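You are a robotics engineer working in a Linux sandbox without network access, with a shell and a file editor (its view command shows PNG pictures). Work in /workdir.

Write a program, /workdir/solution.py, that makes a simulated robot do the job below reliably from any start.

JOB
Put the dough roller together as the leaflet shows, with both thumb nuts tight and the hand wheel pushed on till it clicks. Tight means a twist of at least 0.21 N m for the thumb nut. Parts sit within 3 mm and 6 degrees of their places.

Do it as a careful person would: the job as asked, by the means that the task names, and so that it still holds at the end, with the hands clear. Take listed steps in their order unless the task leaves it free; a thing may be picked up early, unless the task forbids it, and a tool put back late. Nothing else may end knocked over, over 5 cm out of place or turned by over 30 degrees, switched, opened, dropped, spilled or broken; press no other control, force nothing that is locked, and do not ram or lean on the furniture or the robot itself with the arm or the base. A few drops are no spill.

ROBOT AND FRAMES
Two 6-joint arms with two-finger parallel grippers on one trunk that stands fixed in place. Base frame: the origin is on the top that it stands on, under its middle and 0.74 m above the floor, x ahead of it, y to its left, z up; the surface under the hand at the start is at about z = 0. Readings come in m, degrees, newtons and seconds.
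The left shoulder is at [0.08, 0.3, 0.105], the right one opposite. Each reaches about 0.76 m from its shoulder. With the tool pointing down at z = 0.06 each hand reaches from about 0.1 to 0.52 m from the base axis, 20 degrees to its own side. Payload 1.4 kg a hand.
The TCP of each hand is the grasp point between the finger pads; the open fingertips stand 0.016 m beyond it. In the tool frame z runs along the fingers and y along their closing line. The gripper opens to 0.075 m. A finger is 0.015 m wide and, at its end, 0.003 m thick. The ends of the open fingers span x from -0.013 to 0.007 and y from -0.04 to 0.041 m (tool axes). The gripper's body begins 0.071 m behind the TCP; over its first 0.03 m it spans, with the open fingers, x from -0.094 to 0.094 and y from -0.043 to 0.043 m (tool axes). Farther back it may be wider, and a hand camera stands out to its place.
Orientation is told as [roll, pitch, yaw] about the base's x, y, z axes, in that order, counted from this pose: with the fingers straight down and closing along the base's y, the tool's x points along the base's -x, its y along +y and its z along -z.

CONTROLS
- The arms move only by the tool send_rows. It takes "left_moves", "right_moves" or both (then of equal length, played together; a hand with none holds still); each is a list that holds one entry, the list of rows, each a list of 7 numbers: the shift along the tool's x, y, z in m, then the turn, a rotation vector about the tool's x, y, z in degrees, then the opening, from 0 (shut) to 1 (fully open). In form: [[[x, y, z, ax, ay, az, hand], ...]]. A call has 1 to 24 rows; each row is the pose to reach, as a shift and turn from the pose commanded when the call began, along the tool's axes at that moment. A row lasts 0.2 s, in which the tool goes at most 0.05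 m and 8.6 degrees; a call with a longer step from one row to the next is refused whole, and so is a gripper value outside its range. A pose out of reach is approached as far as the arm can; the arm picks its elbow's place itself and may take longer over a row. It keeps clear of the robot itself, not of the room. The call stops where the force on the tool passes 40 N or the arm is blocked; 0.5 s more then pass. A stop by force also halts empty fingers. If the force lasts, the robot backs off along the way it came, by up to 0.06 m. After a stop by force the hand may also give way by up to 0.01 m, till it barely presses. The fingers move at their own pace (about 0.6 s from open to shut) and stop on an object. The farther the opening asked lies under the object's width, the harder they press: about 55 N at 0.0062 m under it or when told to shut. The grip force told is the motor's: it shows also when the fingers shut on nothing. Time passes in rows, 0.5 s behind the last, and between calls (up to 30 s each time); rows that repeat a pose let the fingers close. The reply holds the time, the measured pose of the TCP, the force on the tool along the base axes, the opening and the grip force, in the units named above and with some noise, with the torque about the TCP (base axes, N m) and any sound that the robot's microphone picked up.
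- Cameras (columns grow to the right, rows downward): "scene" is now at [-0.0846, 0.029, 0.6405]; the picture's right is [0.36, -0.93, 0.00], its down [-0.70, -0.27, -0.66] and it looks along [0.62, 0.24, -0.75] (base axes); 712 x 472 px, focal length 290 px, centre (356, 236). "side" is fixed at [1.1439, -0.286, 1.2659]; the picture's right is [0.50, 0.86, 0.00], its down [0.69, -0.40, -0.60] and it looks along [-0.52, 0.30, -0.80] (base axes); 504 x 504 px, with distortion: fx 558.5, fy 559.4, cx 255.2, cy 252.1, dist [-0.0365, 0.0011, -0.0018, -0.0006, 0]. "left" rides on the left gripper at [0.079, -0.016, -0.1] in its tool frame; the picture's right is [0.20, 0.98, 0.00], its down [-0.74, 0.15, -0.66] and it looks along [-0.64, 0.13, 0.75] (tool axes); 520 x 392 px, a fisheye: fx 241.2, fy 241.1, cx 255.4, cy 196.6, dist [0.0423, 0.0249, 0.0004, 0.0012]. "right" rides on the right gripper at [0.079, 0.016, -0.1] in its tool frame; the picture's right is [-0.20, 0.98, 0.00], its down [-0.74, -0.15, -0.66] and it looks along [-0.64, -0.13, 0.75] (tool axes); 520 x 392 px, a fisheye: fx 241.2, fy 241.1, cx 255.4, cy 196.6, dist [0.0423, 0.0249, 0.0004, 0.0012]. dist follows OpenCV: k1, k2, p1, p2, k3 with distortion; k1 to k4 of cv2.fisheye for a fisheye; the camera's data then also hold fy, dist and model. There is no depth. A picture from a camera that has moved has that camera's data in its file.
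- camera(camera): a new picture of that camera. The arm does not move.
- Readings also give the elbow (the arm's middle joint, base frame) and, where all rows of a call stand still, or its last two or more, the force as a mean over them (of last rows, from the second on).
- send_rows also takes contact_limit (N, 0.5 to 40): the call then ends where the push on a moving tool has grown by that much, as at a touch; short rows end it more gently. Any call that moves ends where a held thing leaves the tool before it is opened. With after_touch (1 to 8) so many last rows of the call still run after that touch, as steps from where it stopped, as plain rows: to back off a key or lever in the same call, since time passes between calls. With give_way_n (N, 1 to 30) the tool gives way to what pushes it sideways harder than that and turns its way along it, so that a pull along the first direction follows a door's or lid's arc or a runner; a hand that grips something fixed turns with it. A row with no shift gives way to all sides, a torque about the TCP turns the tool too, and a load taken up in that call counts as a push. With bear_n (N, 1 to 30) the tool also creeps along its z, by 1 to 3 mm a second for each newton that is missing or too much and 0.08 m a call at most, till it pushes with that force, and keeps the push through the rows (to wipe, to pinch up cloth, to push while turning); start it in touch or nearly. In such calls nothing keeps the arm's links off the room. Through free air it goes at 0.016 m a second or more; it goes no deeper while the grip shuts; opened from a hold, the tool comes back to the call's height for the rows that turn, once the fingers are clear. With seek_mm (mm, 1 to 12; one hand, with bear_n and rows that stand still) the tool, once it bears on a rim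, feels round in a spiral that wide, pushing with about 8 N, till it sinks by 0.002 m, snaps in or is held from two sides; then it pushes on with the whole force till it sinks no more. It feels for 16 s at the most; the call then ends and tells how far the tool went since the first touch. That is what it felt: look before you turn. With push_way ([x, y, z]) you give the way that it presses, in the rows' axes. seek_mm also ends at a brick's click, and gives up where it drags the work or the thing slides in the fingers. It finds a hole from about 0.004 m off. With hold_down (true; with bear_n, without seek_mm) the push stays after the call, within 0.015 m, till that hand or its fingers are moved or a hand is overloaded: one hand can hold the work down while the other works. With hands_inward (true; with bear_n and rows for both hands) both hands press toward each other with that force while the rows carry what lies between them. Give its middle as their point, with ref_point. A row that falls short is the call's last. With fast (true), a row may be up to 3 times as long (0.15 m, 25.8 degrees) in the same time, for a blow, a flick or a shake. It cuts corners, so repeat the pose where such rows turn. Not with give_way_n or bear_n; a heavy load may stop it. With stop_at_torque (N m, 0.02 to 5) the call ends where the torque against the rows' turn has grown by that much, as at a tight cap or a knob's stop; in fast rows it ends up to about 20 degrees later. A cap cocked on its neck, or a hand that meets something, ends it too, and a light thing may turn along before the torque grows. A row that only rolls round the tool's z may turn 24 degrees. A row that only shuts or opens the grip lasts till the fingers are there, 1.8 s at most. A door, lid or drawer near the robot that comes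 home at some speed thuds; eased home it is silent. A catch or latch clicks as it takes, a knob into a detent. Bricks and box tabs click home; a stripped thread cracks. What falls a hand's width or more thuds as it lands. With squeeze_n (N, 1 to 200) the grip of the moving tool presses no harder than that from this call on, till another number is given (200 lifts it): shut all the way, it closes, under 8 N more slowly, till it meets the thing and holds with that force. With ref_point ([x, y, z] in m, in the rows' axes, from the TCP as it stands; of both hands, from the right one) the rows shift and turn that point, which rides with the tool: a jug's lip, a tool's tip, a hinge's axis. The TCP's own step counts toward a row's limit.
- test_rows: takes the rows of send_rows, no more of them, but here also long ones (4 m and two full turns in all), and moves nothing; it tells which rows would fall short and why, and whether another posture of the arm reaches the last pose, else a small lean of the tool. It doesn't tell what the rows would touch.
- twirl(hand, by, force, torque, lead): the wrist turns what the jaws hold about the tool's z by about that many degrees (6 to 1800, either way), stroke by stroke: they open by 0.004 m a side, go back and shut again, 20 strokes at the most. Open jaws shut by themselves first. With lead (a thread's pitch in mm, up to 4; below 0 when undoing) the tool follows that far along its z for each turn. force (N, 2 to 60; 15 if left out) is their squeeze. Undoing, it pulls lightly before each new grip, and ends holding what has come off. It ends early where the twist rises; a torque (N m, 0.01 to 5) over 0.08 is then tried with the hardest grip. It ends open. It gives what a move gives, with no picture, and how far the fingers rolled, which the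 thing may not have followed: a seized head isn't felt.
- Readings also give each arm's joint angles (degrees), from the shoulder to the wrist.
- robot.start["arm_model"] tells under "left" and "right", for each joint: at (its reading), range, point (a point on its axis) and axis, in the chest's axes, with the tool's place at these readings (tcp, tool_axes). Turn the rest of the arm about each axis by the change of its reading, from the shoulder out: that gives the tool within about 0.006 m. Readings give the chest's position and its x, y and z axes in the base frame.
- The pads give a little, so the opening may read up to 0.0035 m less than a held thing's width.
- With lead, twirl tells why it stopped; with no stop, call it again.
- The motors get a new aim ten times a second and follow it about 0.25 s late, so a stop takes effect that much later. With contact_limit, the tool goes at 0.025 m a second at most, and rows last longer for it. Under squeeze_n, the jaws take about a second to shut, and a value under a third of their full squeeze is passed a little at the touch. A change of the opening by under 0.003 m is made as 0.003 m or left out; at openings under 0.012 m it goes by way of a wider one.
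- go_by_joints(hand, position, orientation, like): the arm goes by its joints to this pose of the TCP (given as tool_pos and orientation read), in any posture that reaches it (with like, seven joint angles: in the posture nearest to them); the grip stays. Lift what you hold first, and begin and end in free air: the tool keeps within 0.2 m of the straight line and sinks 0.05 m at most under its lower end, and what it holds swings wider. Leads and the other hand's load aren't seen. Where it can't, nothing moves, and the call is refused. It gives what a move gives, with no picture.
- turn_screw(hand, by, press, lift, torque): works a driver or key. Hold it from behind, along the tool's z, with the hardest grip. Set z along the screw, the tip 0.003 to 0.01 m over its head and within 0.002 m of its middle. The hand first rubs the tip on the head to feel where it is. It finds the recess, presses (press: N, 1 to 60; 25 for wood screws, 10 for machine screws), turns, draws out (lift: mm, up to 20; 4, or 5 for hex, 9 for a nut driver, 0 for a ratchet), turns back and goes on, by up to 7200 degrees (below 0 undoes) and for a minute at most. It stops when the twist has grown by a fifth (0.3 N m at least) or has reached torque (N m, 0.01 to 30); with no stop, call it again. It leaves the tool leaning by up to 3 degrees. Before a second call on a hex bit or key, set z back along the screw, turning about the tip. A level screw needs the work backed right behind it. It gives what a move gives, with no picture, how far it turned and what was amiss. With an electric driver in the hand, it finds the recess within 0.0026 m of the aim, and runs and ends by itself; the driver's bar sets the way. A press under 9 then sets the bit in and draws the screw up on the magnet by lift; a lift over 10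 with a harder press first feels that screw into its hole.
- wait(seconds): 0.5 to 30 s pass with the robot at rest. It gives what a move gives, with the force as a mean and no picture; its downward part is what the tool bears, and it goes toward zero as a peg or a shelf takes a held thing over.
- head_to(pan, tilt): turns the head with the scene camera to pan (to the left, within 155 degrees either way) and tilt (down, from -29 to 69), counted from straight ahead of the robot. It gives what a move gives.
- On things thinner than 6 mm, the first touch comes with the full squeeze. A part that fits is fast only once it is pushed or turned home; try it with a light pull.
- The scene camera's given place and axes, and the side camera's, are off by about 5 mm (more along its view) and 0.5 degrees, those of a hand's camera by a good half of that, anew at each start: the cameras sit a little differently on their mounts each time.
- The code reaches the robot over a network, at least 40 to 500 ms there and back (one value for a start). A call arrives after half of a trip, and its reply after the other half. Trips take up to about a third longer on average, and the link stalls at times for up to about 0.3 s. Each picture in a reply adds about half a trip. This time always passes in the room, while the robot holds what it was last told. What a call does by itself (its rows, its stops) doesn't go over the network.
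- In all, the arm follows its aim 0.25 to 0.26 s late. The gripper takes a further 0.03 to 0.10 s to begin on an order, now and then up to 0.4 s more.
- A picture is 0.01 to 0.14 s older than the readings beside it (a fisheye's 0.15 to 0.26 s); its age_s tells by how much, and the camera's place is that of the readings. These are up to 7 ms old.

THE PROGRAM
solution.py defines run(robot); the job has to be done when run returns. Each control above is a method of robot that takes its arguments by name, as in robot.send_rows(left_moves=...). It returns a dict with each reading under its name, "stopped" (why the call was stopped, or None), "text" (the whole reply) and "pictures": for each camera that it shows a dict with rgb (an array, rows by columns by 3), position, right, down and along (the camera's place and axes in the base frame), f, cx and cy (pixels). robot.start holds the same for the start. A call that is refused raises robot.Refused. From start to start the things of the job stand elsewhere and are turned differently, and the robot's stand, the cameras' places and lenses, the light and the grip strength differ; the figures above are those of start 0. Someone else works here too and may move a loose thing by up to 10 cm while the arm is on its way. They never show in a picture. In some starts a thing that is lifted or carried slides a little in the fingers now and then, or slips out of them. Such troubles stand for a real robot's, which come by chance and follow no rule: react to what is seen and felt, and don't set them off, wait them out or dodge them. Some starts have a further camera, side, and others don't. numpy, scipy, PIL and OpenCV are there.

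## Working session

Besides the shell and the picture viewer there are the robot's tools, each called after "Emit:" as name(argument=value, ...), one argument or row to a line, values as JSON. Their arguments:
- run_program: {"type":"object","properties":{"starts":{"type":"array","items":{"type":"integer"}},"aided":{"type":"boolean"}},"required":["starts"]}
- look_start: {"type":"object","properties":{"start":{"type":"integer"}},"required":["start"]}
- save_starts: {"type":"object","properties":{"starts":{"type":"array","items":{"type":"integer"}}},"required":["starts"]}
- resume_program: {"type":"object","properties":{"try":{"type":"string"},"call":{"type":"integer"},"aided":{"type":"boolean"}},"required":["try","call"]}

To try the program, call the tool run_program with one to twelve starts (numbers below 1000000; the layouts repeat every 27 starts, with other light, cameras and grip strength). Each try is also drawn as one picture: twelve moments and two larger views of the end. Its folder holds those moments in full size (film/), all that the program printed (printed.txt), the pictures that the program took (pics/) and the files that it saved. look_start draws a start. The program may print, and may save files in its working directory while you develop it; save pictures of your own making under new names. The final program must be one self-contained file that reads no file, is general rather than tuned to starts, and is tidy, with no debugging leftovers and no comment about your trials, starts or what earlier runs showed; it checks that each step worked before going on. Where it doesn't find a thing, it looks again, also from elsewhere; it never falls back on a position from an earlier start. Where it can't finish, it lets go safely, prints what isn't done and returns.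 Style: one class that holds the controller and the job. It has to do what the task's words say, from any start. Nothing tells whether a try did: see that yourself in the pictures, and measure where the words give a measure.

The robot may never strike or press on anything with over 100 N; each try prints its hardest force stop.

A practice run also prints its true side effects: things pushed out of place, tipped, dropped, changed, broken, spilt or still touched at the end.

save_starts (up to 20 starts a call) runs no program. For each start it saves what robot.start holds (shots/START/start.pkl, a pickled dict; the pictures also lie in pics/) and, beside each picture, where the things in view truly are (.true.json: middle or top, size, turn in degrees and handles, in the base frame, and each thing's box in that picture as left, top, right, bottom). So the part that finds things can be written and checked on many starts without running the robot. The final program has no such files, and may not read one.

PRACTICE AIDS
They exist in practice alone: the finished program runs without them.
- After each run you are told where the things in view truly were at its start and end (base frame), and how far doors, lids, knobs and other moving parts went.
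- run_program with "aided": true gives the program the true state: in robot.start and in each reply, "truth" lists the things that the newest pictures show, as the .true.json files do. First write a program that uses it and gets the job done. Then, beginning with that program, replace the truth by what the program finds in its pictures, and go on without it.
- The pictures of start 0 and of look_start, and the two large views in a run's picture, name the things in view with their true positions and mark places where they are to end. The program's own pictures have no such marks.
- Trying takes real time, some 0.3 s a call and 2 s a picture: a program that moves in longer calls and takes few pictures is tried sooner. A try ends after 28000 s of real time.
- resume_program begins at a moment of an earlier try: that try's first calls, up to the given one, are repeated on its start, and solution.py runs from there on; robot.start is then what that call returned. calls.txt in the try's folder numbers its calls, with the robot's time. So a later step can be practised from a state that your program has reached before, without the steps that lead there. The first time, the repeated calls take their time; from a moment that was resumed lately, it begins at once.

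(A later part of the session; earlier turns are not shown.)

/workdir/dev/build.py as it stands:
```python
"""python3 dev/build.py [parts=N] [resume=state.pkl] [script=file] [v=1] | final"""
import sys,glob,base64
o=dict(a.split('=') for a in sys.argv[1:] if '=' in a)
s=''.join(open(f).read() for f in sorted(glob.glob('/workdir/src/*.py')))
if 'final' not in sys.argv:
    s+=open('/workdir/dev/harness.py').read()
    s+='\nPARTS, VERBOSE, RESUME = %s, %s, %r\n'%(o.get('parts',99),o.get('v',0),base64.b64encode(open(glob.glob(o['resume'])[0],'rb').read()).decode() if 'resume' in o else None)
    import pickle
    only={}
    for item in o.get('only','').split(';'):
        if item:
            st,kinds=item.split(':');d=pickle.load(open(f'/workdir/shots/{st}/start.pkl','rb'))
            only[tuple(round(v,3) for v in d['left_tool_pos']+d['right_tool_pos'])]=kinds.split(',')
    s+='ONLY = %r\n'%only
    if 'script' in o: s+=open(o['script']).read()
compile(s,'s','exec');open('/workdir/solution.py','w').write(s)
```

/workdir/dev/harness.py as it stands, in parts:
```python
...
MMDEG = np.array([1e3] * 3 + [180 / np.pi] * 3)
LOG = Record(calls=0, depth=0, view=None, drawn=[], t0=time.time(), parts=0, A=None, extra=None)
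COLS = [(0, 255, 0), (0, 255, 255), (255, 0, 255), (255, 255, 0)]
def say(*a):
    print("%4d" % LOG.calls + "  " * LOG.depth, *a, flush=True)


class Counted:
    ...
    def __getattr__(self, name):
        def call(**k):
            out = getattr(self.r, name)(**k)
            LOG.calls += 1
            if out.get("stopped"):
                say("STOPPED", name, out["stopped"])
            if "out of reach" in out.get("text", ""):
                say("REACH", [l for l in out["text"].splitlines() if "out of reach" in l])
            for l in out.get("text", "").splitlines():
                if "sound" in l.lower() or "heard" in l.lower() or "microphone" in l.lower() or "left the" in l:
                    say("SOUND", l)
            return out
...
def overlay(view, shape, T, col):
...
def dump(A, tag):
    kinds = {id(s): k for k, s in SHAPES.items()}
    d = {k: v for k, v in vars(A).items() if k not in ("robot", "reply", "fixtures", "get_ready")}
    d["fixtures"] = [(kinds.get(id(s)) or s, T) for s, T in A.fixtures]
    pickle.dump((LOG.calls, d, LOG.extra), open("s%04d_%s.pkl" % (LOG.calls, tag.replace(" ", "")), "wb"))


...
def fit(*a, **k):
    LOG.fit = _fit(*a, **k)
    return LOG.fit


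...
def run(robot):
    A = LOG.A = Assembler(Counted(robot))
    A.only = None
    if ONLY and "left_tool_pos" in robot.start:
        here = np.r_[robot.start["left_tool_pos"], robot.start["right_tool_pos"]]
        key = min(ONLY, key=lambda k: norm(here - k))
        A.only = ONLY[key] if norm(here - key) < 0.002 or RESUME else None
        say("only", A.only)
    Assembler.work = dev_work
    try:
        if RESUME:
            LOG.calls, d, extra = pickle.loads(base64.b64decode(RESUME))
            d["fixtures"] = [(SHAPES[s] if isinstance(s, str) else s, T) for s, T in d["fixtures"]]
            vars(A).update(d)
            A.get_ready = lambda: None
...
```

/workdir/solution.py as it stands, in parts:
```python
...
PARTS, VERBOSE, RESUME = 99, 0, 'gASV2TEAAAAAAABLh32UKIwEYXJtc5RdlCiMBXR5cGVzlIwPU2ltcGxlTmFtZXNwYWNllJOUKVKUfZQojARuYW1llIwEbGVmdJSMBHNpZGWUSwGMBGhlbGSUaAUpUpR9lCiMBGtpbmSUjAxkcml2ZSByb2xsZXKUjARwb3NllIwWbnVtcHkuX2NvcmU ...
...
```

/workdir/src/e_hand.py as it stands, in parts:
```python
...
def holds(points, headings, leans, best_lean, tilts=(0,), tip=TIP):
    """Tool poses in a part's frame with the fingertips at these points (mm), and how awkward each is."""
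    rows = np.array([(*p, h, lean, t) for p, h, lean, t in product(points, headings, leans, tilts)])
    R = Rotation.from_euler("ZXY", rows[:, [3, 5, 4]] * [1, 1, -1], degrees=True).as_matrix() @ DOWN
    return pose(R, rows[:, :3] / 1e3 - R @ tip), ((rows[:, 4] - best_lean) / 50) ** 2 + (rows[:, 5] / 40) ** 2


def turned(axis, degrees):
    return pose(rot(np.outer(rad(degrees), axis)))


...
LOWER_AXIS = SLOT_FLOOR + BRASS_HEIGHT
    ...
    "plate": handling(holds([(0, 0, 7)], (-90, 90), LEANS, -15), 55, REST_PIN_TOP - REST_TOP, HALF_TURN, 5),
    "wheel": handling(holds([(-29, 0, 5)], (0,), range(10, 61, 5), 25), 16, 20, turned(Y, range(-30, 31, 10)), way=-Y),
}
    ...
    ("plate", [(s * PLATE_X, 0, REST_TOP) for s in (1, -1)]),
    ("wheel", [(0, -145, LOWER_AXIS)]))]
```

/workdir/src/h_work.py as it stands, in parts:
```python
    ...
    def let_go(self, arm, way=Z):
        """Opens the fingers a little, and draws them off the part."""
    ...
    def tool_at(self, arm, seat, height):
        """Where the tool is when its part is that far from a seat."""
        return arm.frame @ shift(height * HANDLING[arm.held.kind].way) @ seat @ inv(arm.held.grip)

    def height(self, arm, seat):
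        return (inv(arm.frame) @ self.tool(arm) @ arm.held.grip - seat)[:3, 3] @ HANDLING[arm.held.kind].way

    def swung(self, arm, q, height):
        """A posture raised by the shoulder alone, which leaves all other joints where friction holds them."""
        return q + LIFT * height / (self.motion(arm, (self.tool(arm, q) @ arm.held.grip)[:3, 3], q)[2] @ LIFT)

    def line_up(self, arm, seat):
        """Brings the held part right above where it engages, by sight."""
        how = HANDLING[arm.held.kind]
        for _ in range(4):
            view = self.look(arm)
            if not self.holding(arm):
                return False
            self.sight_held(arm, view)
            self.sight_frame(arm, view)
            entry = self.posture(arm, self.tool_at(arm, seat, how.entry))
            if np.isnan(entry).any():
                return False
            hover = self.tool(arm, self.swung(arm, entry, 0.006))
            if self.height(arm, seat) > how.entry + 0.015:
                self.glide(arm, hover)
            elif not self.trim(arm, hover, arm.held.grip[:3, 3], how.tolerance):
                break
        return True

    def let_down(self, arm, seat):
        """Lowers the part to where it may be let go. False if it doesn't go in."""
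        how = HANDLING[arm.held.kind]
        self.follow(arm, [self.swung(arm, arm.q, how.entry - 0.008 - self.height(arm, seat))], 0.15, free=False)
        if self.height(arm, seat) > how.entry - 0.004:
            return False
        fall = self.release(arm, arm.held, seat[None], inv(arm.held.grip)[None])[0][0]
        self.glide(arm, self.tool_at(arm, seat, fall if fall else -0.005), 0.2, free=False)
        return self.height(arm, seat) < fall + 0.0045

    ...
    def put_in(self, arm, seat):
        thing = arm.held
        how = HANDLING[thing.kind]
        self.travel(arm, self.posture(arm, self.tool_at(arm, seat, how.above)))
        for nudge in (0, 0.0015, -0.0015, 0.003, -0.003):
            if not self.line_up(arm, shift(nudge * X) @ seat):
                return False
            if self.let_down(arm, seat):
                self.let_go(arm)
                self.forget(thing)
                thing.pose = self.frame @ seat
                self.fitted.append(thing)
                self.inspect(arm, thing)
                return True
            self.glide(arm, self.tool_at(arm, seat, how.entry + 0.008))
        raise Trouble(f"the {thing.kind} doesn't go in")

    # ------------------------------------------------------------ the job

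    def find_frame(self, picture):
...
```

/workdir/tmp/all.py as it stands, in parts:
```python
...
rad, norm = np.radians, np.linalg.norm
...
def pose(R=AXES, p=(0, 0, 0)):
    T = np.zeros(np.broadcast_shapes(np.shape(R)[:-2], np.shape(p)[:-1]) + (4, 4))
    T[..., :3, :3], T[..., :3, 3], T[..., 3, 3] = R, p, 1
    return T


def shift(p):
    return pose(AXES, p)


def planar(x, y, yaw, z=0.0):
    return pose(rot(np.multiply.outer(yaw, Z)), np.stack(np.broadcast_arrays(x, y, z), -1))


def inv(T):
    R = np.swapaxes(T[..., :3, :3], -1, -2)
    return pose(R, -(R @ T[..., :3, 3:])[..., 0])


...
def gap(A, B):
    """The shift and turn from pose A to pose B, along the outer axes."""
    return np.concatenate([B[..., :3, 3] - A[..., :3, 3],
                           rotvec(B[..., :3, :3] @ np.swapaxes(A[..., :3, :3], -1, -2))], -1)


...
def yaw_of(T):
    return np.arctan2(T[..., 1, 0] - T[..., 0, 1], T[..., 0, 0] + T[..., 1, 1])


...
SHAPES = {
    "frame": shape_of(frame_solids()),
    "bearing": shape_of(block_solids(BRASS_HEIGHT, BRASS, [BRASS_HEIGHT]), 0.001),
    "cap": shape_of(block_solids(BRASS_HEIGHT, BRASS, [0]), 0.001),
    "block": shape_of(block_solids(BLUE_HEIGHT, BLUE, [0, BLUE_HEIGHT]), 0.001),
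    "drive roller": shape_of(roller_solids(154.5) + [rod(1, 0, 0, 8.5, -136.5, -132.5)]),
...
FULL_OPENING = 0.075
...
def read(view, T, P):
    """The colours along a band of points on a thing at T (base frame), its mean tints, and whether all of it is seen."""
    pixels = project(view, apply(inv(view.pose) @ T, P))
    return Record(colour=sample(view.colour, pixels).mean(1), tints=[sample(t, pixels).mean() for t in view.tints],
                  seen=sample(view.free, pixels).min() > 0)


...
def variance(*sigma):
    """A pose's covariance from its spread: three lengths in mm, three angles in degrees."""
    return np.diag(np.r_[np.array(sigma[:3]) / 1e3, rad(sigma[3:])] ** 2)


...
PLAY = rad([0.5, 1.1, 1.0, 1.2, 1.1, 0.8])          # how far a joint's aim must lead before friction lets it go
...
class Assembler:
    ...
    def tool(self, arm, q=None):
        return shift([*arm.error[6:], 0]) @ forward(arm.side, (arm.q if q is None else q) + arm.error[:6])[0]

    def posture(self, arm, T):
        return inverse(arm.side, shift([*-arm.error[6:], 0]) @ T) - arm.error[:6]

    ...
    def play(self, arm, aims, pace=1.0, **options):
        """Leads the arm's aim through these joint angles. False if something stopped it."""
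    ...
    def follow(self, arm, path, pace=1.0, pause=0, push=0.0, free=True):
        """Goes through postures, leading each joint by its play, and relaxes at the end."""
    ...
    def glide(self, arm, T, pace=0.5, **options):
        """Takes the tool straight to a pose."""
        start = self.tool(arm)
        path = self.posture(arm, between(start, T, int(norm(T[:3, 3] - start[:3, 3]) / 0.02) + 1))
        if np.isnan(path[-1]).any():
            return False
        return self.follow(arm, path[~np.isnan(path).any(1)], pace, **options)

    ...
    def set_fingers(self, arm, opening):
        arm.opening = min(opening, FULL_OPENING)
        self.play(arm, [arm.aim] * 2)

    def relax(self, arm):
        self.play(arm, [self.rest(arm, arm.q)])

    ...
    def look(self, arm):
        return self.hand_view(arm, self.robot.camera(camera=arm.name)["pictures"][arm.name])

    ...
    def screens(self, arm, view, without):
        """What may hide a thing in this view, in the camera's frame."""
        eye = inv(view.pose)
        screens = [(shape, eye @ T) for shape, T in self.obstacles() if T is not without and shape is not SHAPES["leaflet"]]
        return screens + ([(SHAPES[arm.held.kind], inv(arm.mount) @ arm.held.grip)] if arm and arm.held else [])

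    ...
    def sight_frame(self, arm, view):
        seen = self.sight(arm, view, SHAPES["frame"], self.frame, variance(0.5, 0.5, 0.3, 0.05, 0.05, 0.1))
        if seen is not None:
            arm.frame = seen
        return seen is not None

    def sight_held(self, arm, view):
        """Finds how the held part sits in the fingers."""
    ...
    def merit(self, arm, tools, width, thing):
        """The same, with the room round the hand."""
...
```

```bash
cd /workdir && python3 - <<'E'
def sub(f,a,b):
    s=open(f).read(); assert a in s,(f,a); open(f,'w').write(s.replace(a,b))
sub('dev/harness.py',"A.only = ONLY[key] if norm(here - key) < 0.002 or RESUME else None","A.only = ONLY[key]")
sub('dev/harness.py','''                if "sound" in l.lower() or "heard" in l.lower() or "microphone" in l.lower() or "left the" in l:
                    say("SOUND", l)''','''                if l.strip() and not l.startswith(("clock", "left_", "right_", "chest", "head pan")) and name != "camera" and not out.get("stopped"):
                    say("TEXT", name, l[:200])''')
sub('src/h_work.py','''            hover = self.tool(arm, self.swung(arm, entry, 0.006))
''','''            hover = self.tool(arm, self.swung(arm, entry, 0.006)) if how.way[2] else self.tool_at(arm, seat, how.entry + 0.005)
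''')
sub('src/h_work.py','''        self.follow(arm, [self.swung(arm, arm.q, how.entry - 0.008 - self.height(arm, seat))], 0.15, free=False)
        if self.height(arm, seat) > how.entry - 0.004:
            return False
''','''        depth = how.entry - 0.008 - self.height(arm, seat)
        if how.way[2]:
            self.follow(arm, [self.swung(arm, arm.q, depth)], 0.15, free=False)
        else:
            self.glide(arm, shift((depth - 0.004) * arm.frame[:3, :3] @ how.way) @ self.tool(arm), 0.15, free=False)
        if arm.held.kind == "nut":
            return True
        if self.height(arm, seat) > how.entry - 0.004:
            return False
''')
sub('src/h_work.py','''            if self.let_down(arm, seat):
                self.let_go(arm)
''','''            if self.let_down(arm, seat):
                if thing.kind == "nut":
                    self.screw(arm, seat)
                if thing.kind == "wheel":
                    self.snap(arm, seat)
                self.let_go(arm, Z if how.way[2] else -self.tool(arm)[:3, 2])
                arm.opening = FULL_OPENING
                self.play(arm, [arm.aim] * 2)
''')
sub('src/h_work.py','''    # ------------------------------------------------------------ the job
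''','''    def press(self, arm, force, point):
        rest, bend = self.rest(arm, arm.q), self.bend(arm, arm.q, force, point)
        bend += np.clip(bend, -0.7 * PLAY, 0.7 * PLAY)
        self.play(arm, [rest + bend] * 3, 0.3)
        say("press", force.round(1), globals()["force"](self, arm), np.degrees(arm.q - rest))
        self.relax(arm)

    def snap(self, arm, seat):
        for force in (5, 10, 15, 20, 25, 30):
            self.press(arm, force * arm.frame[:3, 1], (self.tool(arm) @ arm.held.grip)[:3, 3])
            view = self.look(arm)
            self.sight_held(arm, view)
            self.sight_frame(arm, view)
            say("wheel at", gap(arm.frame @ seat, self.tool(arm) @ arm.held.grip) * MMDEG)
            if any("click" in t for t in LOG.texts):
                break

    def stroke(self, arm, nut, stud):
        best = []
        for lean in range(0, 51, 5):
            grasps = holds([(0, 0, 7.5)], np.arange(180, -180, -7.5), [lean], 0)[0]
            fine = np.min([self.merit(arm, shift(h * Z) @ stud @ grasps, 0.046, nut) for h in (0, 0.018)], 0) > -0.8
            for run in np.split(np.arange(len(fine)), np.flatnonzero(np.diff(fine)) + 1):
                if fine[run[0]] and len(run) > len(best):
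                    best = grasps[run]
        return best

    def screw(self, arm, seat):
        nut = arm.held
        stud = shift(seat[:3, 3])
        grasps = self.stroke(arm, nut, self.frame @ stud)
        say("stroke", len(grasps) * 7.5, grasps[0][:3, 2], np.degrees(self.posture(arm, self.frame @ stud @ grasps[[0, -1]])))
        dump(self, "screw")
        here = self.tool(arm) @ nut.grip
        tools = shift(here[:3, 3]) @ turned(Z, np.arange(-7.5, -121, -7.5)) @ shift(-here[:3, 3] - 0.003 * Z) @ self.tool(arm)
        tools = tools[np.cumprod(np.isfinite(self.merit(arm, tools, 0.034, nut))) > 0]
        say("first turn", len(tools) * 7.5)
        self.follow(arm, self.posture(arm, tools), free=False)
        say("nut at", gap(arm.frame @ seat, self.tool(arm) @ arm.held.grip) * MMDEG, force(self, arm))
        nut.pose, arm.held = self.tool(arm) @ nut.grip, None
        self.relax(arm)
        self.set_fingers(arm, 0.048)
        for k in range(8):
            centre = shift(nut.pose[:3, 3]) @ planar(0, 0, yaw_of(self.frame))
            path = self.posture(arm, centre @ grasps)
            self.follow(arm, path[np.abs(path - arm.q).max(1).argmin()::-1])
            view = self.look(arm)
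            self.sight_frame(arm, view)
            found = fit(view, SHAPES["nut"], inv(view.pose) @ centre, variance(3, 3, 3, 3, 3, 0.1), self.screens(arm, view, nut.pose), wide=True)
            overlay(view, SHAPES["nut"], found.pose, 1)
            say("nut seen q %.2f" % found.quality, gap(arm.frame @ stud, view.pose @ found.pose) * MMDEG, gap(centre, view.pose @ found.pose) * MMDEG)
            nut.pose = view.pose @ found.pose
            centre = shift(nut.pose[:3, 3]) @ planar(0, 0, yaw_of(self.frame))
            self.set_fingers(arm, 0.029)
            say("grip", force(self, arm), self.reply[arm.name + "_grip_force"])
            self.follow(arm, self.posture(arm, shift(-0.001 * Z) @ centre @ grasps[1:]), free=False)
            say("turned", gap(centre @ grasps[-1], self.tool(arm)) * MMDEG, force(self, arm), self.reply[arm.name + "_torque"])
            self.set_fingers(arm, 0.048)
        raise KeyboardInterrupt

    # ------------------------------------------------------------ the job
''')
sub('dev/harness.py',"extra=None)","extra=None, texts=[])")
sub('dev/harness.py','''                    say("TEXT", name, l[:200])''','''                    say("TEXT", name, l[:200])
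                    LOG.texts.append(l)''')
sub('src/e_hand.py','16, 20, turned(Y','16, 18, turned(Y')
sub('src/e_hand.py','(0, -145, LOWER_AXIS)','(0, -145.5, LOWER_AXIS)')
E
python3 dev/build.py only='1:bearing,drive,block,upper,cap;4:bridge,nut;3:bearing,drive,wheel;5:plate,bridge'
```

```text
(no output)
```

Emit:
run_program(
  starts=[1,4,3,5],
)

```text
start 1: the program ran to its end; ended at 215 s after 95 calls; force stops 0; side effects: dr low bush0 is still touched; picture: runs/022_start1/film.png
truly, at the start (base frame, m): 
truly, at the end (base frame, m): 
 0.83 -1.15  0.67 -0.89  0.07]
  87     held True q 0.88 n 183 [-0.01  0.06 -0.1  -0.05 -0.07  0.01]
  87     sight right frame q 0.87 n 1039 [ 0.4   0.48  0.4   0.08 -0.03 -0.  ] err [-2.13  1.6  -0.69 -0.13  2.28  3.33] [ 0.08 -3.91]
  88           TEXT send_rows right joints allow a turn about the tool's z of: [70.0, -170.0]
  89           TEXT send_rows right joints allow a turn about the tool's z of: [70.0, -160.0]
  90           TEXT send_rows right joints allow a turn about the tool's z of: [70.0, -160.0]
  90     trim True [ 0.49  1.25 -1.47  0.62 -0.8   0.04] -> [-0.43  0.21 -4.23  0.95 -0.35 -0.75]
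  91     held True q 0.89 n 186 [ 0.01 -0.01  0.1  -0.12  0.04 -0.03]
  91     sight right frame q 0.85 n 1012 [-0.15  0.82  0.25  0.06 -0.03  0.07] err [-2.14  1.6  -0.69 -0.12  2.27  3.34] [ 0.08 -3.92]
  92           TEXT send_rows right joints allow a turn about the tool's z of: [70.0, -170.0]
  92     trim True [-0.88  0.69 -4.25  0.87 -0.39 -0.76] -> [-0.05 -0.14 -1.16  0.25 -0.77  0.47]
  93     held True q 0.88 n 183 [ 0.03  0.02  0.04 -0.    0.17 -0.04]
  93     sight right frame q 0.86 n 1028 [-0.4   0.71  0.2   0.03 -0.04  0.07] err [-2.15  1.6  -0.68 -0.11  2.28  3.34] [ 0.08 -3.92]
  93     trim False [-0.38 -0.1  -1.07  0.26 -0.96  0.45] -> [-0.38 -0.1  -1.07  0.26 -0.96  0.45]
  93     let_down from [-2.94 -0.23 95.27  0.32  0.54 -0.45]
  94           TEXT send_rows right joints allow a turn about the tool's z of: [70.0, -170.0]
  94     let_down False at [-2.52 -0.09 87.05 -0.46  1.09 -0.41] F [-1. -3. -2.] w 25.1
  95         TEXT send_rows right joints allow a turn about the tool's z of: [70.0, -160.0]
Traceback (most recent call last):
  File "solution.py", line 1569, in run
    A.work()
    ~~~~~~^^
  File "solution.py", line 1545, in dev_work
    self.fit_part(kind, seat)
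    ~~~~~~~~~~~~~^^^^^^^^^^^^
  File "solution.py", line 1447, in g
    out = f(self, *a, **k)
  File "solution.py", line 1383, in fit_part
    elif self.put_in(plan.arm, plan.seat):
         ~~~~~~~~~~~^^^^^^^^^^^^^^^^^^^^^
  File "solution.py", line 1447, in g
    out = f(self, *a, **k)
  File "solution.py", line 1277, in put_in
    raise Trouble(f"the {thing.kind} doesn't go in")
<run_path>.Trouble: the bearing doesn't go in
  95 lead [array([[-0.47, -1.34, -1.39, -1.29, -1.06, -0.78],
       [ 0.56,  0.93,  0.8 ,  1.32,  1.09,  0.79]]), array([[-0.46, -1.87, -1.33, -1.57, -1.32, -0.63],
       [ 0.45,  1.23,  0.43,  1.32,  0.91,  0.83]])] clock 214.5 real 503

start 4: the program ran to its end; ended at 254 s after 112 calls; force stops 0; side effects: none; picture: runs/022_start4/film.png
truly, at the start (base frame, m): 
truly, at the end (base frame, m): 
0.08  0.03 -0.03 -0.01  0.    0.11] err [ 0.13  0.55  0.24  2.81 -1.36 -3.66] [9.37 1.07]
  97     nut seen q 0.51 [ 1.52  2.01 11.9   0.46  0.17 -0.11] [ 0.07  0.13 -0.35  0.45  0.17  0.  ]
  98       TEXT send_rows left joints allow a turn about the tool's z of: [160.0, -80.0]
  98     grip F [ 1. -1. -0.] w 30.2 16.3
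  99         TEXT send_rows left joints allow a turn about the tool's z of: [100.0, -140.0]
  99     turned [ 0.5  -2.68  0.93 -0.72 -0.24  0.01] F [-1. -1.  2.] w 30.4 [0.11, 0.07, 0.07]
 100       TEXT send_rows left joints allow a turn about the tool's z of: [100.0, -140.0]
 101         TEXT send_rows left joints allow a turn about the tool's z of: [160.0, -80.0]
 102         TEXT send_rows left joints allow a turn about the tool's z of: [160.0, -80.0]
 103     sight left frame q 0.90 n 440 [-0.    0.61  0.17  0.05 -0.01  0.18] err [ 0.11  0.56  0.24  2.8  -1.38 -3.65] [9.38 1.09]
 103     nut seen q 0.60 [ 1.61  2.44 11.53 -0.49 -0.26 -0.18] [-0.    0.9  -0.05 -0.44 -0.27 -0.  ]
 104       TEXT send_rows left joints allow a turn about the tool's z of: [160.0, -80.0]
 104     grip F [-2. -0. -0.] w 30.4 15.9
 105         TEXT send_rows left joints allow a turn about the tool's z of: [100.0, -140.0]
 105     turned [ 0.56 -3.38  0.08 -0.88 -0.08  0.05] F [ 2. -2.  2.] w 30.4 [0.06, 0.05, 0.06]
 106       TEXT send_rows left joints allow a turn about the tool's z of: [100.0, -140.0]
 107         TEXT send_rows left joints allow a turn about the tool's z of: [160.0, -80.0]
 108         TEXT send_rows left joints allow a turn about the tool's z of: [160.0, -80.0]
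 109     sight left frame q 0.89 n 421 [-0.13  0.42  0.    0.02  0.01  0.13] err [ 0.1   0.55  0.24  2.79 -1.38 -3.64] [9.44 1.1 ]
 109     nut seen q 0.56 [ 1.74  2.   11.64 -0.14  0.55 -0.13] [ 0.15 -0.59 -0.11 -0.12  0.56  0.  ]
 110       TEXT send_rows left joints allow a turn about the tool's z of: [160.0, -80.0]
 110     grip F [-3.  0. -1.] w 30.2 15.8
 111         TEXT send_rows left joints allow a turn about the tool's z of: [100.0, -140.0]
 111     turned [ 1.36 -3.05 -0.46 -0.95 -0.26  0.14] F [-1. -1. -0.] w 30.2 [0.17, 0.03, 0.05]
 112       TEXT send_rows left joints allow a turn about the tool's z of: [100.0, -140.0]
 112 dev stop
 112 lead [array([[-0.51, -1.64, -1.53, -1.49, -1.63, -0.8 ],
       [ 0.49,  1.43,  0.52,  1.18,  1.12,  0.81]]), array([[-0.48, -1.22, -0.92, -1.19, -1.04, -0.74],
       [ 0.51,  1.04,  1.04,  1.21,  1.13,  0.83]])] clock 254.1 real 478

start 3: the program ran to its end; ended at 258 s after 113 calls; force stops 0; side effects: none; picture: runs/022_start3/film.png
truly, at the start (base frame, m): 
truly, at the end (base frame, m): 
s allow a turn about the tool's z of: [120.0, -120.0]
  97   route left 1 to [145.  45.  25.  80.   0.   0.]
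  98       TEXT send_rows left joints allow a turn about the tool's z of: [120.0, -30.0]
 100   known upper(350,484) plate(399,-31) plate(444,-305) bridg(333,697) block(186,41) block(644,73) cap(248,-108) cap(370,-130) nut(263,-204) nut(243,23)
 102   known upper(350,484) plate(399,-31) plate(444,-305) bridg(333,697) block(186,41) block(644,73) cap(248,-108) cap(370,-130) nut(263,-204) nut(243,23)
 102   route left 1 to [-80.  45.  25.  80.   0.   0.]
 103       TEXT send_rows left joints allow a turn about the tool's z of: [120.0, -120.0]
 104       TEXT send_rows left joints allow a turn about the tool's z of: [120.0, -120.0]
 105       TEXT send_rows left joints allow a turn about the tool's z of: [120.0, -120.0]
 107   known upper(350,484) plate(399,-31) plate(444,-305) bridg(333,697) block(186,41) block(644,73) cap(248,-108) cap(370,-130) nut(263,-204) nut(243,23)
 107   route left 1 to [-40. -15.  95.  82.   0.   0.]
 108       TEXT send_rows left joints allow a turn about the tool's z of: [130.0, -130.0]
 109   known upper(350,484) plate(399,-31) plate(444,-305) bridg(333,697) block(186,41) block(644,73) cap(248,-108) cap(370,-130) nut(263,-204) nut(243,23)
 109   route left 1 to [ 75. -15.  95.  82.   0.   0.]
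 110       TEXT send_rows left joints allow a turn about the tool's z of: [130.0, -130.0]
 110   route right 1 to [ 20. -15.  95.  82.   0.   0.]
 111       TEXT send_rows right joints allow a turn about the tool's z of: [130.0, -130.0]
 112       TEXT send_rows right joints allow a turn about the tool's z of: [130.0, -130.0]
 113   known upper(350,484) plate(399,-31) plate(444,-305) bridg(333,697) block(186,41) block(644,73) cap(248,-108) cap(370,-130) nut(263,-204) nut(243,23) wheel(491,-126)
Traceback (most recent call last):
  File "solution.py", line 1569, in run
    A.work()
    ~~~~~~^^
  File "solution.py", line 1545, in dev_work
    self.fit_part(kind, seat)
    ~~~~~~~~~~~~~^^^^^^^^^^^^
  File "solution.py", line 1447, in g
    out = f(self, *a, **k)
  File "solution.py", line 1378, in fit_part
    raise Trouble(f"the {kind} can't be reached")
<run_path>.Trouble: the wheel can't be reached
 113 lead [array([[-0.39, -1.14, -1.55, -0.88, -0.95, -0.71],
       [ 0.47,  1.33,  0.68,  1.17,  1.61,  0.88]]), array([[-0.43, -1.58, -1.37, -1.33, -1.19, -0.72],
       [ 0.49,  1.35,  1.1 ,  1.36,  1.04,  0.79]])] clock 257.7 real 511

start 5: the program ran to its end; ended at 233 s after 106 calls; force stops 0; side effects: none; picture: runs/022_start5/film.png
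truly, at the start (base frame, m): 
truly, at the end (base frame, m): 
f: [0.0, -30.0]
  95   picked True F [-5.  0. -3.] w 53.6
  95   put_down
  95     route left 3 to [ 44. -34. 151.  82. -19. -38.]
  96         TEXT send_rows left joints allow a turn about the tool's z of: [90.0, 0.0]
  97         REACH ["left hand out of reach, approached as far as the arm can: row 1 (row 1: the arm would meet the robot's body; short by 0.004 m and 1.0 degrees)"]
  97         TEXT send_rows left hand out of reach, approached as far as the arm can: row 1 (row 1: the arm would meet the robot's body; short by 0.004 m and 1.0 degrees)
  97         TEXT send_rows left joints allow a turn about the tool's z of: [80.0, 0.0]
  99     held True q 0.87 n 252 [ 1.13 -0.07 -0.34  0.71 -0.27  0.74]
 100         REACH ["left hand out of reach, approached as far as the arm can: row 2 (row 2: the arm would meet the robot's body; short by 0.004 m and 1.0 degrees)"]
 100         TEXT send_rows left hand out of reach, approached as far as the arm can: row 2 (row 2: the arm would meet the robot's body; short by 0.004 m and 1.0 degrees)
 100         TEXT send_rows left joints allow a turn about the tool's z of: [90.0, 0.0]
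 102         REACH ["left hand out of reach, approached as far as the arm can: row 2 (row 2: the arm would meet the robot's body; short by 0.004 m and 2.0 degrees)"]
 102         TEXT send_rows left hand out of reach, approached as far as the arm can: row 2 (row 2: the arm would meet the robot's body; short by 0.004 m and 2.0 degrees)
 102         TEXT send_rows left joints allow a turn about the tool's z of: [90.0, 0.0]
 103     let_go
 104         TEXT send_rows left joints allow a turn about the tool's z of: [90.0, 0.0]
 105         TEXT send_rows left joints allow a turn about the tool's z of: [90.0, 0.0]
 106           TEXT send_rows left joints allow a turn about the tool's z of: [180.0, 0.0]
Traceback (most recent call last):
  File "solution.py", line 1569, in run
    A.work()
    ~~~~~~^^
  File "solution.py", line 1545, in dev_work
    self.fit_part(kind, seat)
    ~~~~~~~~~~~~~^^^^^^^^^^^^
  File "solution.py", line 1447, in g
    out = f(self, *a, **k)
  File "solution.py", line 1378, in fit_part
    raise Trouble(f"the {kind} can't be reached")
<run_path>.Trouble: the plate can't be reached
 106 lead [array([[-0.43, -1.77, -1.3 , -0.99, -1.55, -1.06],
       [ 0.55,  1.19,  0.81,  2.14,  1.08,  0.99]]), array([[-0.43, -1.18, -1.01, -1.23, -1.06, -0.79],
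       [ 0.53,  1.06,  0.99,  1.13,  1.12,  0.81]])] clock 233.2 real 451
```

```bash
cd /workdir; sed -i 's/if l.strip() and not l.startswith/if l.strip() and "joints allow" not in l and "out of reach" not in l and not l.startswith/' dev/harness.py; cat > dev/log.sh <<'E'
#!/bin/bash
# log.sh run [from] [to]
grep -v "joints allow" /workdir/runs/$1/printed.txt | sed 's/ err \[.*//; s/  */ /g' | awk -v a=${2:-0} -v b=${3:-99999} '($1+0>=a && $1+0<=b) || $1+0==0' | cut -c1-${4:-190}
E
chmod +x dev/log.sh; dev/log.sh 022_start4
```

```text
 0 only ['bridge', 'nut']
 0 sight left frame q 0.73 n 1286 [-0.39 0.17 0.16 0.09 0. -0.02]
 1 sight right frame q 0.23 n 91 None
 2 route left 2 to [ 75. -15. 95. 82. 0. 0.]
 3 route right 1 to [-130. 20. 62. 80. 0. 0.]
 5 route left 1 to [145. 45. 25. 80. 0. 0.]
 8 known upper(356,483) drive(366,405) wheel(499,-153) plate(420,-19) plate(199,117) bridg(339,649) block(386,-354) block(101,66) beari(170,-174) beari(317,-108) cap(405,-165) cap(232,-136) 
 8 ===== bridge [ 0. 0. 135.9] clock 21.1 real 37
 8 pick left bridge at [339.74 649.74 0.94] yaw 73 merit -0.28 z [-0. -0.42 -0.91] stop None
 8 route left 1 to [ 67. 33. 81. 60. -24. -93.]
 10 sight left bridge q 0.82 n 627 [-4.05 5.36 0.9 0.44 0.62 0.18]
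 11 trim False [ 0.17 1.13 -3.66 -0.25 0.33 0.16] -> [ 0.17 1.13 -3.66 -0.25 0.33 0.16]
 14 trim True [-0.3 -1.12 -3.31 -0.67 0.27 -0.08] -> [ 0.11 -1.08 -1.94 -0.5 0.2 -0.1 ]
 16 picked True F [ 2. 6. -4.] w 21.7
 16 put_in
 16 route left 2 to [ 0. 11. 80. 84. -24. -90.]
 18 held True q 0.69 n 328 [ 2.54 0.33 1.01 -1.05 -1.65 0.32]
 18 sight left frame q 0.90 n 826 [ 0.68 -1.13 0.36 -0.01 -0.08 -0.08]
 20 held True q 0.74 n 341 [-1.68 0.06 5.01 4.16 3.44 1.31]
 20 sight left frame q 0.89 n 866 [ 0.87 0.17 0.35 0.03 -0.1 0.07]
 23 trim True [ 1.84 -0.22 7.11 2.06 4.65 -0.15] -> [-0.5 -1.6 2.34 -0.19 4.9 0.01]
 24 held True q 0.67 n 321 [-0.01 -0.09 0.55 0.13 -0.08 0.13]
 24 sight left frame q 0.89 n 854 [ 0.7 -0.39 0.35 0. -0.08 0.01]
 27 trim True [-0.56 -2.08 3.01 -0.28 5.05 0.01] -> [-0.28 -1.04 1.84 0.02 5.04 0.08]
 28 held True q 0.58 n 228 [-0.03 0.02 0.25 0.07 -0.02 -0.02]
 28 sight left frame q 0.87 n 839 [ 0.32 -0.55 0.36 -0.01 -0.04 -0.05]
 30 trim True [-0.51 -1.25 2.31 -0. 5.12 -0.04] -> [-0.33 0.08 0.68 0.3 5.29 -0.05]
 30 let_down from [-0.79 -0.07 28.61 -0.3 -6.39 0.05]
 32 let_down True at [-1.12 -1.43 0.19 -0.67 -0.29 0.25] F [-2. -2. -4.] w 21.7
 32 let_go
 37 sight left frame q 0.88 n 1000 [-0.99 -0.67 -0.24 -0.07 0.13 -0.02]
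 37 inspect bridge q 0.79 n 634 [ 0.78 -0.21 1.52 0.47 0.5 -0.14]
 37 put True
 37 ===== nut [ 28.3 116. 141.9] clock 81.5 real 157
 37 pick left nut at [576.08 45.39 -3.41] yaw -3 merit -0.35 z [ 0.54 0.2 -0.82] stop None
 37 route left 2 to [-32. 57. 35. 60. 27. -39.]
 40 sight left nut q 0.68 n 39 [ 3.03 3.15 2.49 -0.13 -0.29 -0.03]
 42 trim True [ 4.4 -0.52 10.81 -0.14 -1.61 0.43] -> [ 2.4 0.07 7.09 0.13 -1.02 0.34]
 45 trim True [-1.01 1.88 -2.56 0.52 0.23 0.21] -> [-1.87 0.99 -5.36 0.49 0.33 0.02]
 47 picked True F [-6. 4. -3.] w 29.7
 47 put_in
 47 route left 2 to [-0. -5. 93. 53. 4. -0.]
 49 held True q 0.67 n 41 [ 2.17 0.86 -7.4 2.28 0.06 2.19]
 49 sight left frame q 0.80 n 209 [ 2.33 0.47 -0.31 0.1 -0.11 0.08]
 51 held True q 0.78 n 50 [ 1.91 -0.71 -3.16 0.45 1.23 1.65]
 51 sight left frame q 0.88 n 469 [ 1.24 -0.7 0. -0.03 -0.02 -0.01]
 54 trim True [ 1.67 0.49 -1.82 -0.46 -1.53 1.59] -> [-0.67 0.15 0.93 -0.19 -1.74 0.53]
 55 held True q 0.80 n 50 [ 0.02 0.11 -0.07 0.06 1.3 -0.02]
 55 sight left frame q 0.90 n 434 [ 0.87 -0.39 -0.27 -0.01 -0.01 -0.02]
 58 trim True [-0.73 0.2 0.59 0.09 -3. 0.53] -> [-0.56 0.64 -0.93 -0.01 -2.71 0.77]
 59 held True q 0.84 n 53 [-0.02 0.17 0.11 -0.22 0.87 0.19]
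 59 sight left frame q 0.88 n 418 [ 0.79 -0.8 -0.13 -0.02 -0.03 -0.1 ]
 59 trim False [-0.41 -0.07 -0.77 -0.18 -3.64 0.69] -> [-0.41 -0.07 -0.77 -0.18 -3.64 0.69]
 59 let_down from [-0.63 0.11 24.06 0.15 2.61 -0.69]
 60 let_down True at [ 0.26 -0.02 17.06 0.04 4.1 -0.79] F [-4. 1. 1.] w 29.7
 60 stroke 67.5 [ 0.14 0.11 -0.98] [[ 1.69 18.32 72.84 77.51 7.71 -35.69]
 [ -0.38 18.35 72.88 75.64 -1.77 21.56]]
 60 first turn 90.0
 62 nut at [ -1.53 -0.27 16.3 2.3 3.38 -89.14] F [-2. -1. 1.] w 29.7
 67 sight left frame q 0.85 n 449 [-0.15 0.52 -0.61 0.05 0.06 0.18]
 67 nut seen q 0.53 [-0.33 0.56 15.82 -0.76 1.43 -0.19] [-0.1 2.07 -0.86 -0.71 1.49 -0. ]
 68 grip F [-2. -0. 0.] w 30.5 15.9
 69 turned [-1.81 -0.51 2.55 -0.45 0.12 0.3 ] F [ 7. -0. 7.] w 30.4 [-0.02, -0.02, 0.04]
 73 sight left frame q 0.87 n 438 [-0.57 0.27 -0.23 0.02 0.06 0.04]
 73 nut seen q 0.57 [ 0.79 0.98 13.84 0.49 0.55 -0.04] [ 1. 0.19 -1.66 0.51 0.61 -0. ]
 74 grip F [-1. -0. 0.] w 30.4 15.2
 75 turned [ 0.53 -2.2 2.83 -0.69 -0.44 0.1 ] F [2. 0. 4.] w 30.4 [0.04, 0.13, 0.02]
 79 sight left frame q 0.88 n 435 [-0.22 0.62 0.05 0.01 0.02 0.15]
 79 nut seen q 0.59 [ 1.34 1.64 12.95 0.34 1.21 -0.15] [ 0.57 1.09 -0.63 0.35 1.23 0. ]
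 80 grip F [ 4. -0. 2.] w 30.4 15.1
 81 turned [ 0.34 -2.55 1.72 -0.97 -0.34 0.23] F [ 0. -2. 2.] w 30.4 [0.17, 0.2, 0.08]
 85 sight left frame q 0.89 n 441 [-0.23 0.41 -0.25 0.05 0.04 0.14]
 85 nut seen q 0.60 [ 1.37 2.12 12.61 0.03 -0.19 -0.14] [ 0.1 0.15 -0.56 0.08 -0.14 0. ]
 86 grip F [-2. 1. -0.] w 30.4 15.8
 87 turned [ 0.29 -2.74 1.33 -0.93 -0.25 0.31] F [ 0. -2. 2.] w 30.4 [0.1, 0.13, 0.06]
 91 sight left frame q 0.87 n 411 [-0.35 0.11 0.01 0.01 0.03 0.06]
 91 nut seen q 0.58 [ 1.54 1.86 12.17 0.43 0.17 -0.06] [ 0.19 -0.49 -0.25 0.44 0.21 0. ]
 92 grip F [-0. 1. -1.] w 30.2 15.7
 93 turned [ 0.94 -2.65 1.03 -0.89 -0.39 0.02] F [ 1. -2. 1.] w 30.2 [0.16, 0.12, 0.04]
 97 sight left frame q 0.88 n 425 [-0.08 0.03 -0.03 -0.01 0. 0.11]
 97 nut seen q 0.51 [ 1.52 2.01 11.9 0.46 0.17 -0.11] [ 0.07 0.13 -0.35 0.45 0.17 0. ]
 98 grip F [ 1. -1. -0.] w 30.2 16.3
 99 turned [ 0.5 -2.68 0.93 -0.72 -0.24 0.01] F [-1. -1. 2.] w 30.4 [0.11, 0.07, 0.07]
 103 sight left frame q 0.90 n 440 [-0. 0.61 0.17 0.05 -0.01 0.18]
 103 nut seen q 0.60 [ 1.61 2.44 11.53 -0.49 -0.26 -0.18] [-0. 0.9 -0.05 -0.44 -0.27 -0. ]
 104 grip F [-2. -0. -0.] w 30.4 15.9
 105 turned [ 0.56 -3.38 0.08 -0.88 -0.08 0.05] F [ 2. -2. 2.] w 30.4 [0.06, 0.05, 0.06]
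 109 sight left frame q 0.89 n 421 [-0.13 0.42 0. 0.02 0.01 0.13]
 109 nut seen q 0.56 [ 1.74 2. 11.64 -0.14 0.55 -0.13] [ 0.15 -0.59 -0.11 -0.12 0.56 0. ]
 110 grip F [-3. 0. -1.] w 30.2 15.8
 111 turned [ 1.36 -3.05 -0.46 -0.95 -0.26 0.14] F [-1. -1. -0.] w 30.2 [0.17, 0.03, 0.05]
 112 dev stop
 112 lead [array([[-0.51, -1.64, -1.53, -1.49, -1.63, -0.8 ],
 [ 0.49, 1.43, 0.52, 1.18, 1.12, 0.81]]), array([[-0.48, -1.22, -0.92, -1.19, -1.04, -0.74],
 [ 0.51, 1.04, 1.04, 1.21, 1.13, 0.83]])] clock 254.1 real 478
```

```bash
cd /workdir && dev/log.sh 022_start1 0 95 | grep -v "^ *[0-9]* route\|File\|\^\^"
```

```text
 0 only ['bearing', 'drive', 'block', 'upper', 'cap']
 0 sight left frame q 0.75 n 1291 [-0.12 -0. -0.22 -0. 0.01 0. ]
 1 sight right frame q 0.73 n 45 [-0.4 2.62 -1.06 0.04 0.03 0.09]
 8 known drive(324,411) upper(298,487) wheel(432,-141) plate(328,-39) plate(628,-72) bridg(377,685) block(164,-172) block(414,-230) beari(250,105) cap(318,-114) cap(331,-220) beari(420,-303)
 10 known drive(324,411) upper(298,487) wheel(432,-141) plate(328,-39) plate(628,-72) bridg(377,685) block(164,-172) block(414,-230) beari(250,105) cap(318,-114) cap(331,-220) beari(420,-303
 10 ===== bearing [ 0. 116. 47.7] clock 28.5 real 48
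 10 pick left bearing at [250.52 105.51 0.89] yaw -56 merit -0.72 z [ 0.34 0. -0.94] stop None
 13 sight left bearing q 0.82 n 158 [ 1.97 -2.32 0.04 -0.19 -0.08 0.15]
 14 trim False [ 2.17 -1.9 0.3 -0.45 -0.3 -0.13] -> [ 2.17 -1.9 0.3 -0.45 -0.3 -0.13]
 15 trim False [ 1.26 -1.34 -0.16 0.12 -0.24 0.07] -> [ 1.26 -1.34 -0.16 0.12 -0.24 0.07]
 17 picked True F [-0. 1. -2.] w 25.0
 17 put_in
 19 held True q 0.85 n 156 [-1.8 0.12 1.27 0.05 -1.34 0.71]
 19 sight left frame q 0.83 n 1179 [ 0.79 -0.46 0.18 -0.01 -0.06 0.02]
 21 held True q 0.83 n 151 [-0.13 -0.09 0.25 0.14 0.04 0.03]
 21 sight left frame q 0.81 n 1240 [ 0.53 0.18 0.29 0.05 -0.03 0.07]
 23 trim True [-0.82 2.29 2.77 0.36 -0.45 0.67] -> [-0.46 -0.18 -1.62 -0.37 0.36 0.1 ]
 24 held True q 0.79 n 144 [-0.13 0.13 0.22 0.07 -0.04 -0.27]
 24 sight left frame q 0.82 n 1181 [ 0.21 -0.48 0.32 -0. -0. -0.04]
 27 trim True [-0.6 -1.01 -1.39 -0.26 0.44 -0.25] -> [ 0.61 -0.39 2.13 -0.1 -0.57 0.21]
 28 held True q 0.86 n 156 [-0.04 -0.05 -0.04 -0.01 -0.09 0. ]
 28 sight left frame q 0.80 n 1226 [ 0.16 -0.29 0.23 -0.01 0.02 -0.02]
 28 trim False [ 0.59 -0.21 2.06 -0.11 -0.45 0.24] -> [ 0.59 -0.21 2.06 -0.11 -0.45 0.24]
 28 let_down from [-1.19 0.23 92.13 0.09 -0.62 -0.24]
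 30 let_down True at [ 0.79 -0.3 15.48 0.01 0.08 -0.08] F [ 2. -0. 1.] w 25.0
 30 let_go
 35 sight left frame q 0.80 n 1284 [ 0.14 -0.54 0.56 0.01 -0.02 0. ]
 35 inspect bearing q 0.94 n 90 [ 0.32 0.38 0.72 1.64 -0.82 -0.37]
 35 put True
 35 ===== bearing [ 0. -116. 47.7] clock 87.0 real 170
 35 pick right bearing at [ 420.15 -303.41 -2.33] yaw 29 merit -0.94 z [ 0.64 0. -0.77] stop None
 39 sight right bearing q 0.76 n 167 [ 1.59 3.53 1.32 -0.31 -0.39 -1.86]
 40 trim False [ 1.25 -1.22 2.75 -0.11 -0.46 0.16] -> [ 1.25 -1.22 2.75 -0.11 -0.46 0.16]
 42 trim True [ 4.43 -0.3 3.24 -0.28 -1.51 0.03] -> [-1.89 -0.03 0.17 -0.02 0.2 -0.42]
 44 picked True F [ 0. 1. -2.] w 25.2
 44 put_in
 46 held True q 0.83 n 158 [ 2.43 -0.29 -1.33 0.92 -0.06 -0.64]
 46 sight right frame q 0.90 n 1051 [ 1.9 3.69 4.11 0.74 -0.29 0.01]
 48 held True q 0.81 n 164 [-0.09 -0.84 -0.2 1.09 0.13 0.98]
 48 sight right frame q 0.85 n 986 [ 0.75 2.3 3.31 0.44 -0.26 0.05]
 51 trim True [-0.61 0.49 10.47 0.82 -1.18 1.32] -> [ 0.51 1.84 1.01 0.54 -0.46 0.3 ]
 52 held True q 0.89 n 186 [-0.19 -0.02 0.04 0.11 -0.24 0.24]
 52 sight right frame q 0.86 n 993 [ 0.33 2.2 2.52 0.35 -0.22 0.14]
 55 trim True [ 0.19 2.52 0.91 0.51 -0.29 0.72] -> [ 0.71 -0.45 1.92 -0.57 -0.76 1.03]
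 56 held True q 0.85 n 177 [-0.11 -0.11 -0.13 0.27 -0.48 0.43]
 56 sight right frame q 0.85 n 1015 [ 0.91 1.19 2.04 0.24 -0.19 -0.02]
 57 trim True [ 1.14 -0.88 1.95 -0.69 -0.34 1.39] -> [ 0.52 0.42 1.82 0.58 -0.12 -0.36]
 57 let_down from [-1.08 -1.14 92.38 -0. -0.3 0.36]
 58 let_down False at [-1.23 -0.23 85.84 -0.72 0.24 0.36] F [-2. -5. -3.] w 25.1
 60 held True q 0.90 n 189 [ 0. -0.08 0.18 0.07 0.44 0.14]
 60 sight right frame q 0.86 n 1015 [ 0.81 0.77 1.21 0.17 -0.09 -0.04]
 62 trim True [ 1.42 -0.49 -4.5 0.32 -0.6 0.06] -> [ 0.1 0.08 -0.97 0.98 -0.26 0.67]
 63 held True q 0.90 n 190 [-0.3 -0. 0.19 0.1 -0.3 -0.13]
 63 sight right frame q 0.85 n 983 [-0.21 1. 0.67 0.1 -0.05 0.09]
 64 trim True [-0.93 0.64 -1.32 1.09 0.07 0.79] -> [-0.21 -0.01 -1.14 1.03 -0.23 0.42]
 65 held True q 0.90 n 190 [-0.03 0.02 0.02 0.03 -0.02 -0.18]
 65 sight right frame q 0.87 n 1011 [ 0.06 0.84 0.8 0.09 -0.05 0.04]
 65 trim False [-0.06 -0.04 -0.87 1.17 -0.21 0.27] -> [-0.06 -0.04 -0.87 1.17 -0.21 0.27]
 65 let_down from [ 1.23 -0.47 95.07 -0.59 -0.22 -0.27]
 66 let_down False at [ 1.79 -0.9 84.36 -1.98 0.16 -0.35] F [-5. -6. -4.] w 25.1
 68 held True q 0.86 n 177 [ 0.34 -0.05 -0.26 0.28 0.32 -0.01]
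 68 sight right frame q 0.86 n 1037 [ 0.56 0.61 1.42 0.2 -0.16 0.02]
 70 trim True [-0. -0.5 4.98 1.53 -1.47 0.05] -> [ 0.56 -0.35 2.37 1.58 -1.17 0.02]
 71 held True q 0.84 n 172 [-0.24 0.05 -0.07 -0.33 -0.69 0.1 ]
 71 sight right frame q 0.85 n 1021 [-0.73 1.18 0.97 0.15 -0.04 0.11]
 71 trim False [-0.53 0.42 1.92 1.23 -0.38 0. ] -> [-0.53 0.42 1.92 1.23 -0.38 0. ]
 71 let_down from [-1.29 -0.97 92.27 -0.65 -0.05 -0. ]
 72 let_down False at [-0.21 -1. 86.15 -1.36 0.39 -0.09] F [-1. -2. -2.] w 25.1
 74 held True q 0.88 n 184 [ 0.02 0.06 0.15 -0.02 0.54 0.01]
 74 sight right frame q 0.86 n 1024 [ 0.83 0.2 0.78 0.11 -0.07 -0.06]
 77 trim True [ 3.95 -2.64 -2.91 0.36 -1.02 -0.32] -> [ 0.19 -0.55 -1.92 1.13 0.11 1.12]
 78 held True q 0.91 n 191 [-0.11 -0.02 0.13 0.05 0.14 -0.09]
 78 sight right frame q 0.85 n 963 [-0.22 0.62 0.3 0.03 -0.01 -0.01]
 79 trim True [-0.81 0.15 -2.18 1.16 0.04 1.13] -> [ 0.02 0.06 -1.7 1.38 -0.22 0.31]
 80 held True q 0.89 n 187 [-0.05 -0.05 -0.06 0.13 -0.16 0.07]
 80 sight right frame q 0.86 n 990 [-0.3 0.52 0.24 0.05 -0.02 0.09]
 80 trim False [ 0.09 0.04 -1.85 1.46 -0.08 0.57] -> [ 0.09 0.04 -1.85 1.46 -0.08 0.57]
 80 let_down from [ 2.63 -0.51 96.05 -0.89 -0.35 -0.57]
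 81 let_down False at [ 3.41 -0.41 86.38 -1.91 0.27 -0.63] F [-0. -3. -3.] w 25.1
 83 held True q 0.86 n 181 [-0.01 0.04 -0.13 -0.07 -0.31 -0.16]
 83 sight right frame q 0.87 n 1021 [ 0.18 0.08 0.69 0.09 -0.06 0. ]
 86 trim True [-2.3 1.14 -3.35 0.68 0.02 0.02] -> [ 0.1 0.83 -1.15 0.67 -0.89 0.07]
 87 held True q 0.88 n 183 [-0.01 0.06 -0.1 -0.05 -0.07 0.01]
 87 sight right frame q 0.87 n 1039 [ 0.4 0.48 0.4 0.08 -0.03 -0. ]
 90 trim True [ 0.49 1.25 -1.47 0.62 -0.8 0.04] -> [-0.43 0.21 -4.23 0.95 -0.35 -0.75]
 91 held True q 0.89 n 186 [ 0.01 -0.01 0.1 -0.12 0.04 -0.03]
 91 sight right frame q 0.85 n 1012 [-0.15 0.82 0.25 0.06 -0.03 0.07]
 92 trim True [-0.88 0.69 -4.25 0.87 -0.39 -0.76] -> [-0.05 -0.14 -1.16 0.25 -0.77 0.47]
 93 held True q 0.88 n 183 [ 0.03 0.02 0.04 -0. 0.17 -0.04]
 93 sight right frame q 0.86 n 1028 [-0.4 0.71 0.2 0.03 -0.04 0.07]
 93 trim False [-0.38 -0.1 -1.07 0.26 -0.96 0.45] -> [-0.38 -0.1 -1.07 0.26 -0.96 0.45]
 93 let_down from [-2.94 -0.23 95.27 0.32 0.54 -0.45]
 94 let_down False at [-2.52 -0.09 87.05 -0.46 1.09 -0.41] F [-1. -3. -2.] w 25.1
Traceback (most recent call last):
<run_path>.Trouble: the bearing doesn't go in
 95 lead [array([[-0.47, -1.34, -1.39, -1.29, -1.06, -0.78],
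 [ 0.56, 0.93, 0.8 , 1.32, 1.09, 0.79]]), array([[-0.46, -1.87, -1.33, -1.57, -1.32, -0.63],
 [ 0.45, 1.23, 0.43, 1.32, 0.91, 0.83]])] clock 214.5 real 503
```

```bash
cd /workdir && cat > dev/crop2.py <<'E'
import sys,cv2,numpy as np
# crop2.py out cols x0 y0 x1 y1 scale files
out,cols=sys.argv[1],int(sys.argv[2]);x0,y0,x1,y1=map(int,sys.argv[3:7]);sc=float(sys.argv[7]);ims=[]
for f in sys.argv[8:]:
    im=cv2.resize(cv2.imread(f)[y0:y1,x0:x1],None,fx=sc,fy=sc,interpolation=cv2.INTER_CUBIC);im=(255*(im/255.)**.7).astype(np.uint8)
    cv2.putText(im,f.split('/')[-1][:-4],(2,14),0,0.5,(0,255,255),1); ims.append(im)
h,w=ims[0].shape[:2];W=np.zeros((-(-len(ims)//cols)*h,cols*w,3),np.uint8)
for k,im in enumerate(ims): W[k//cols*h:k//cols*h+h,k%cols*w:k%cols*w+w]=im
cv2.imwrite(out,W)
E
python3 dev/crop2.py tmp/m.jpg 2 270 200 790 640 1.5 runs/022_start1/o0028.jpg runs/022_start1/o0065.jpg runs/022_start4/o0059.jpg runs/022_start4/o0109.jpg
```

```text
(no output)
```

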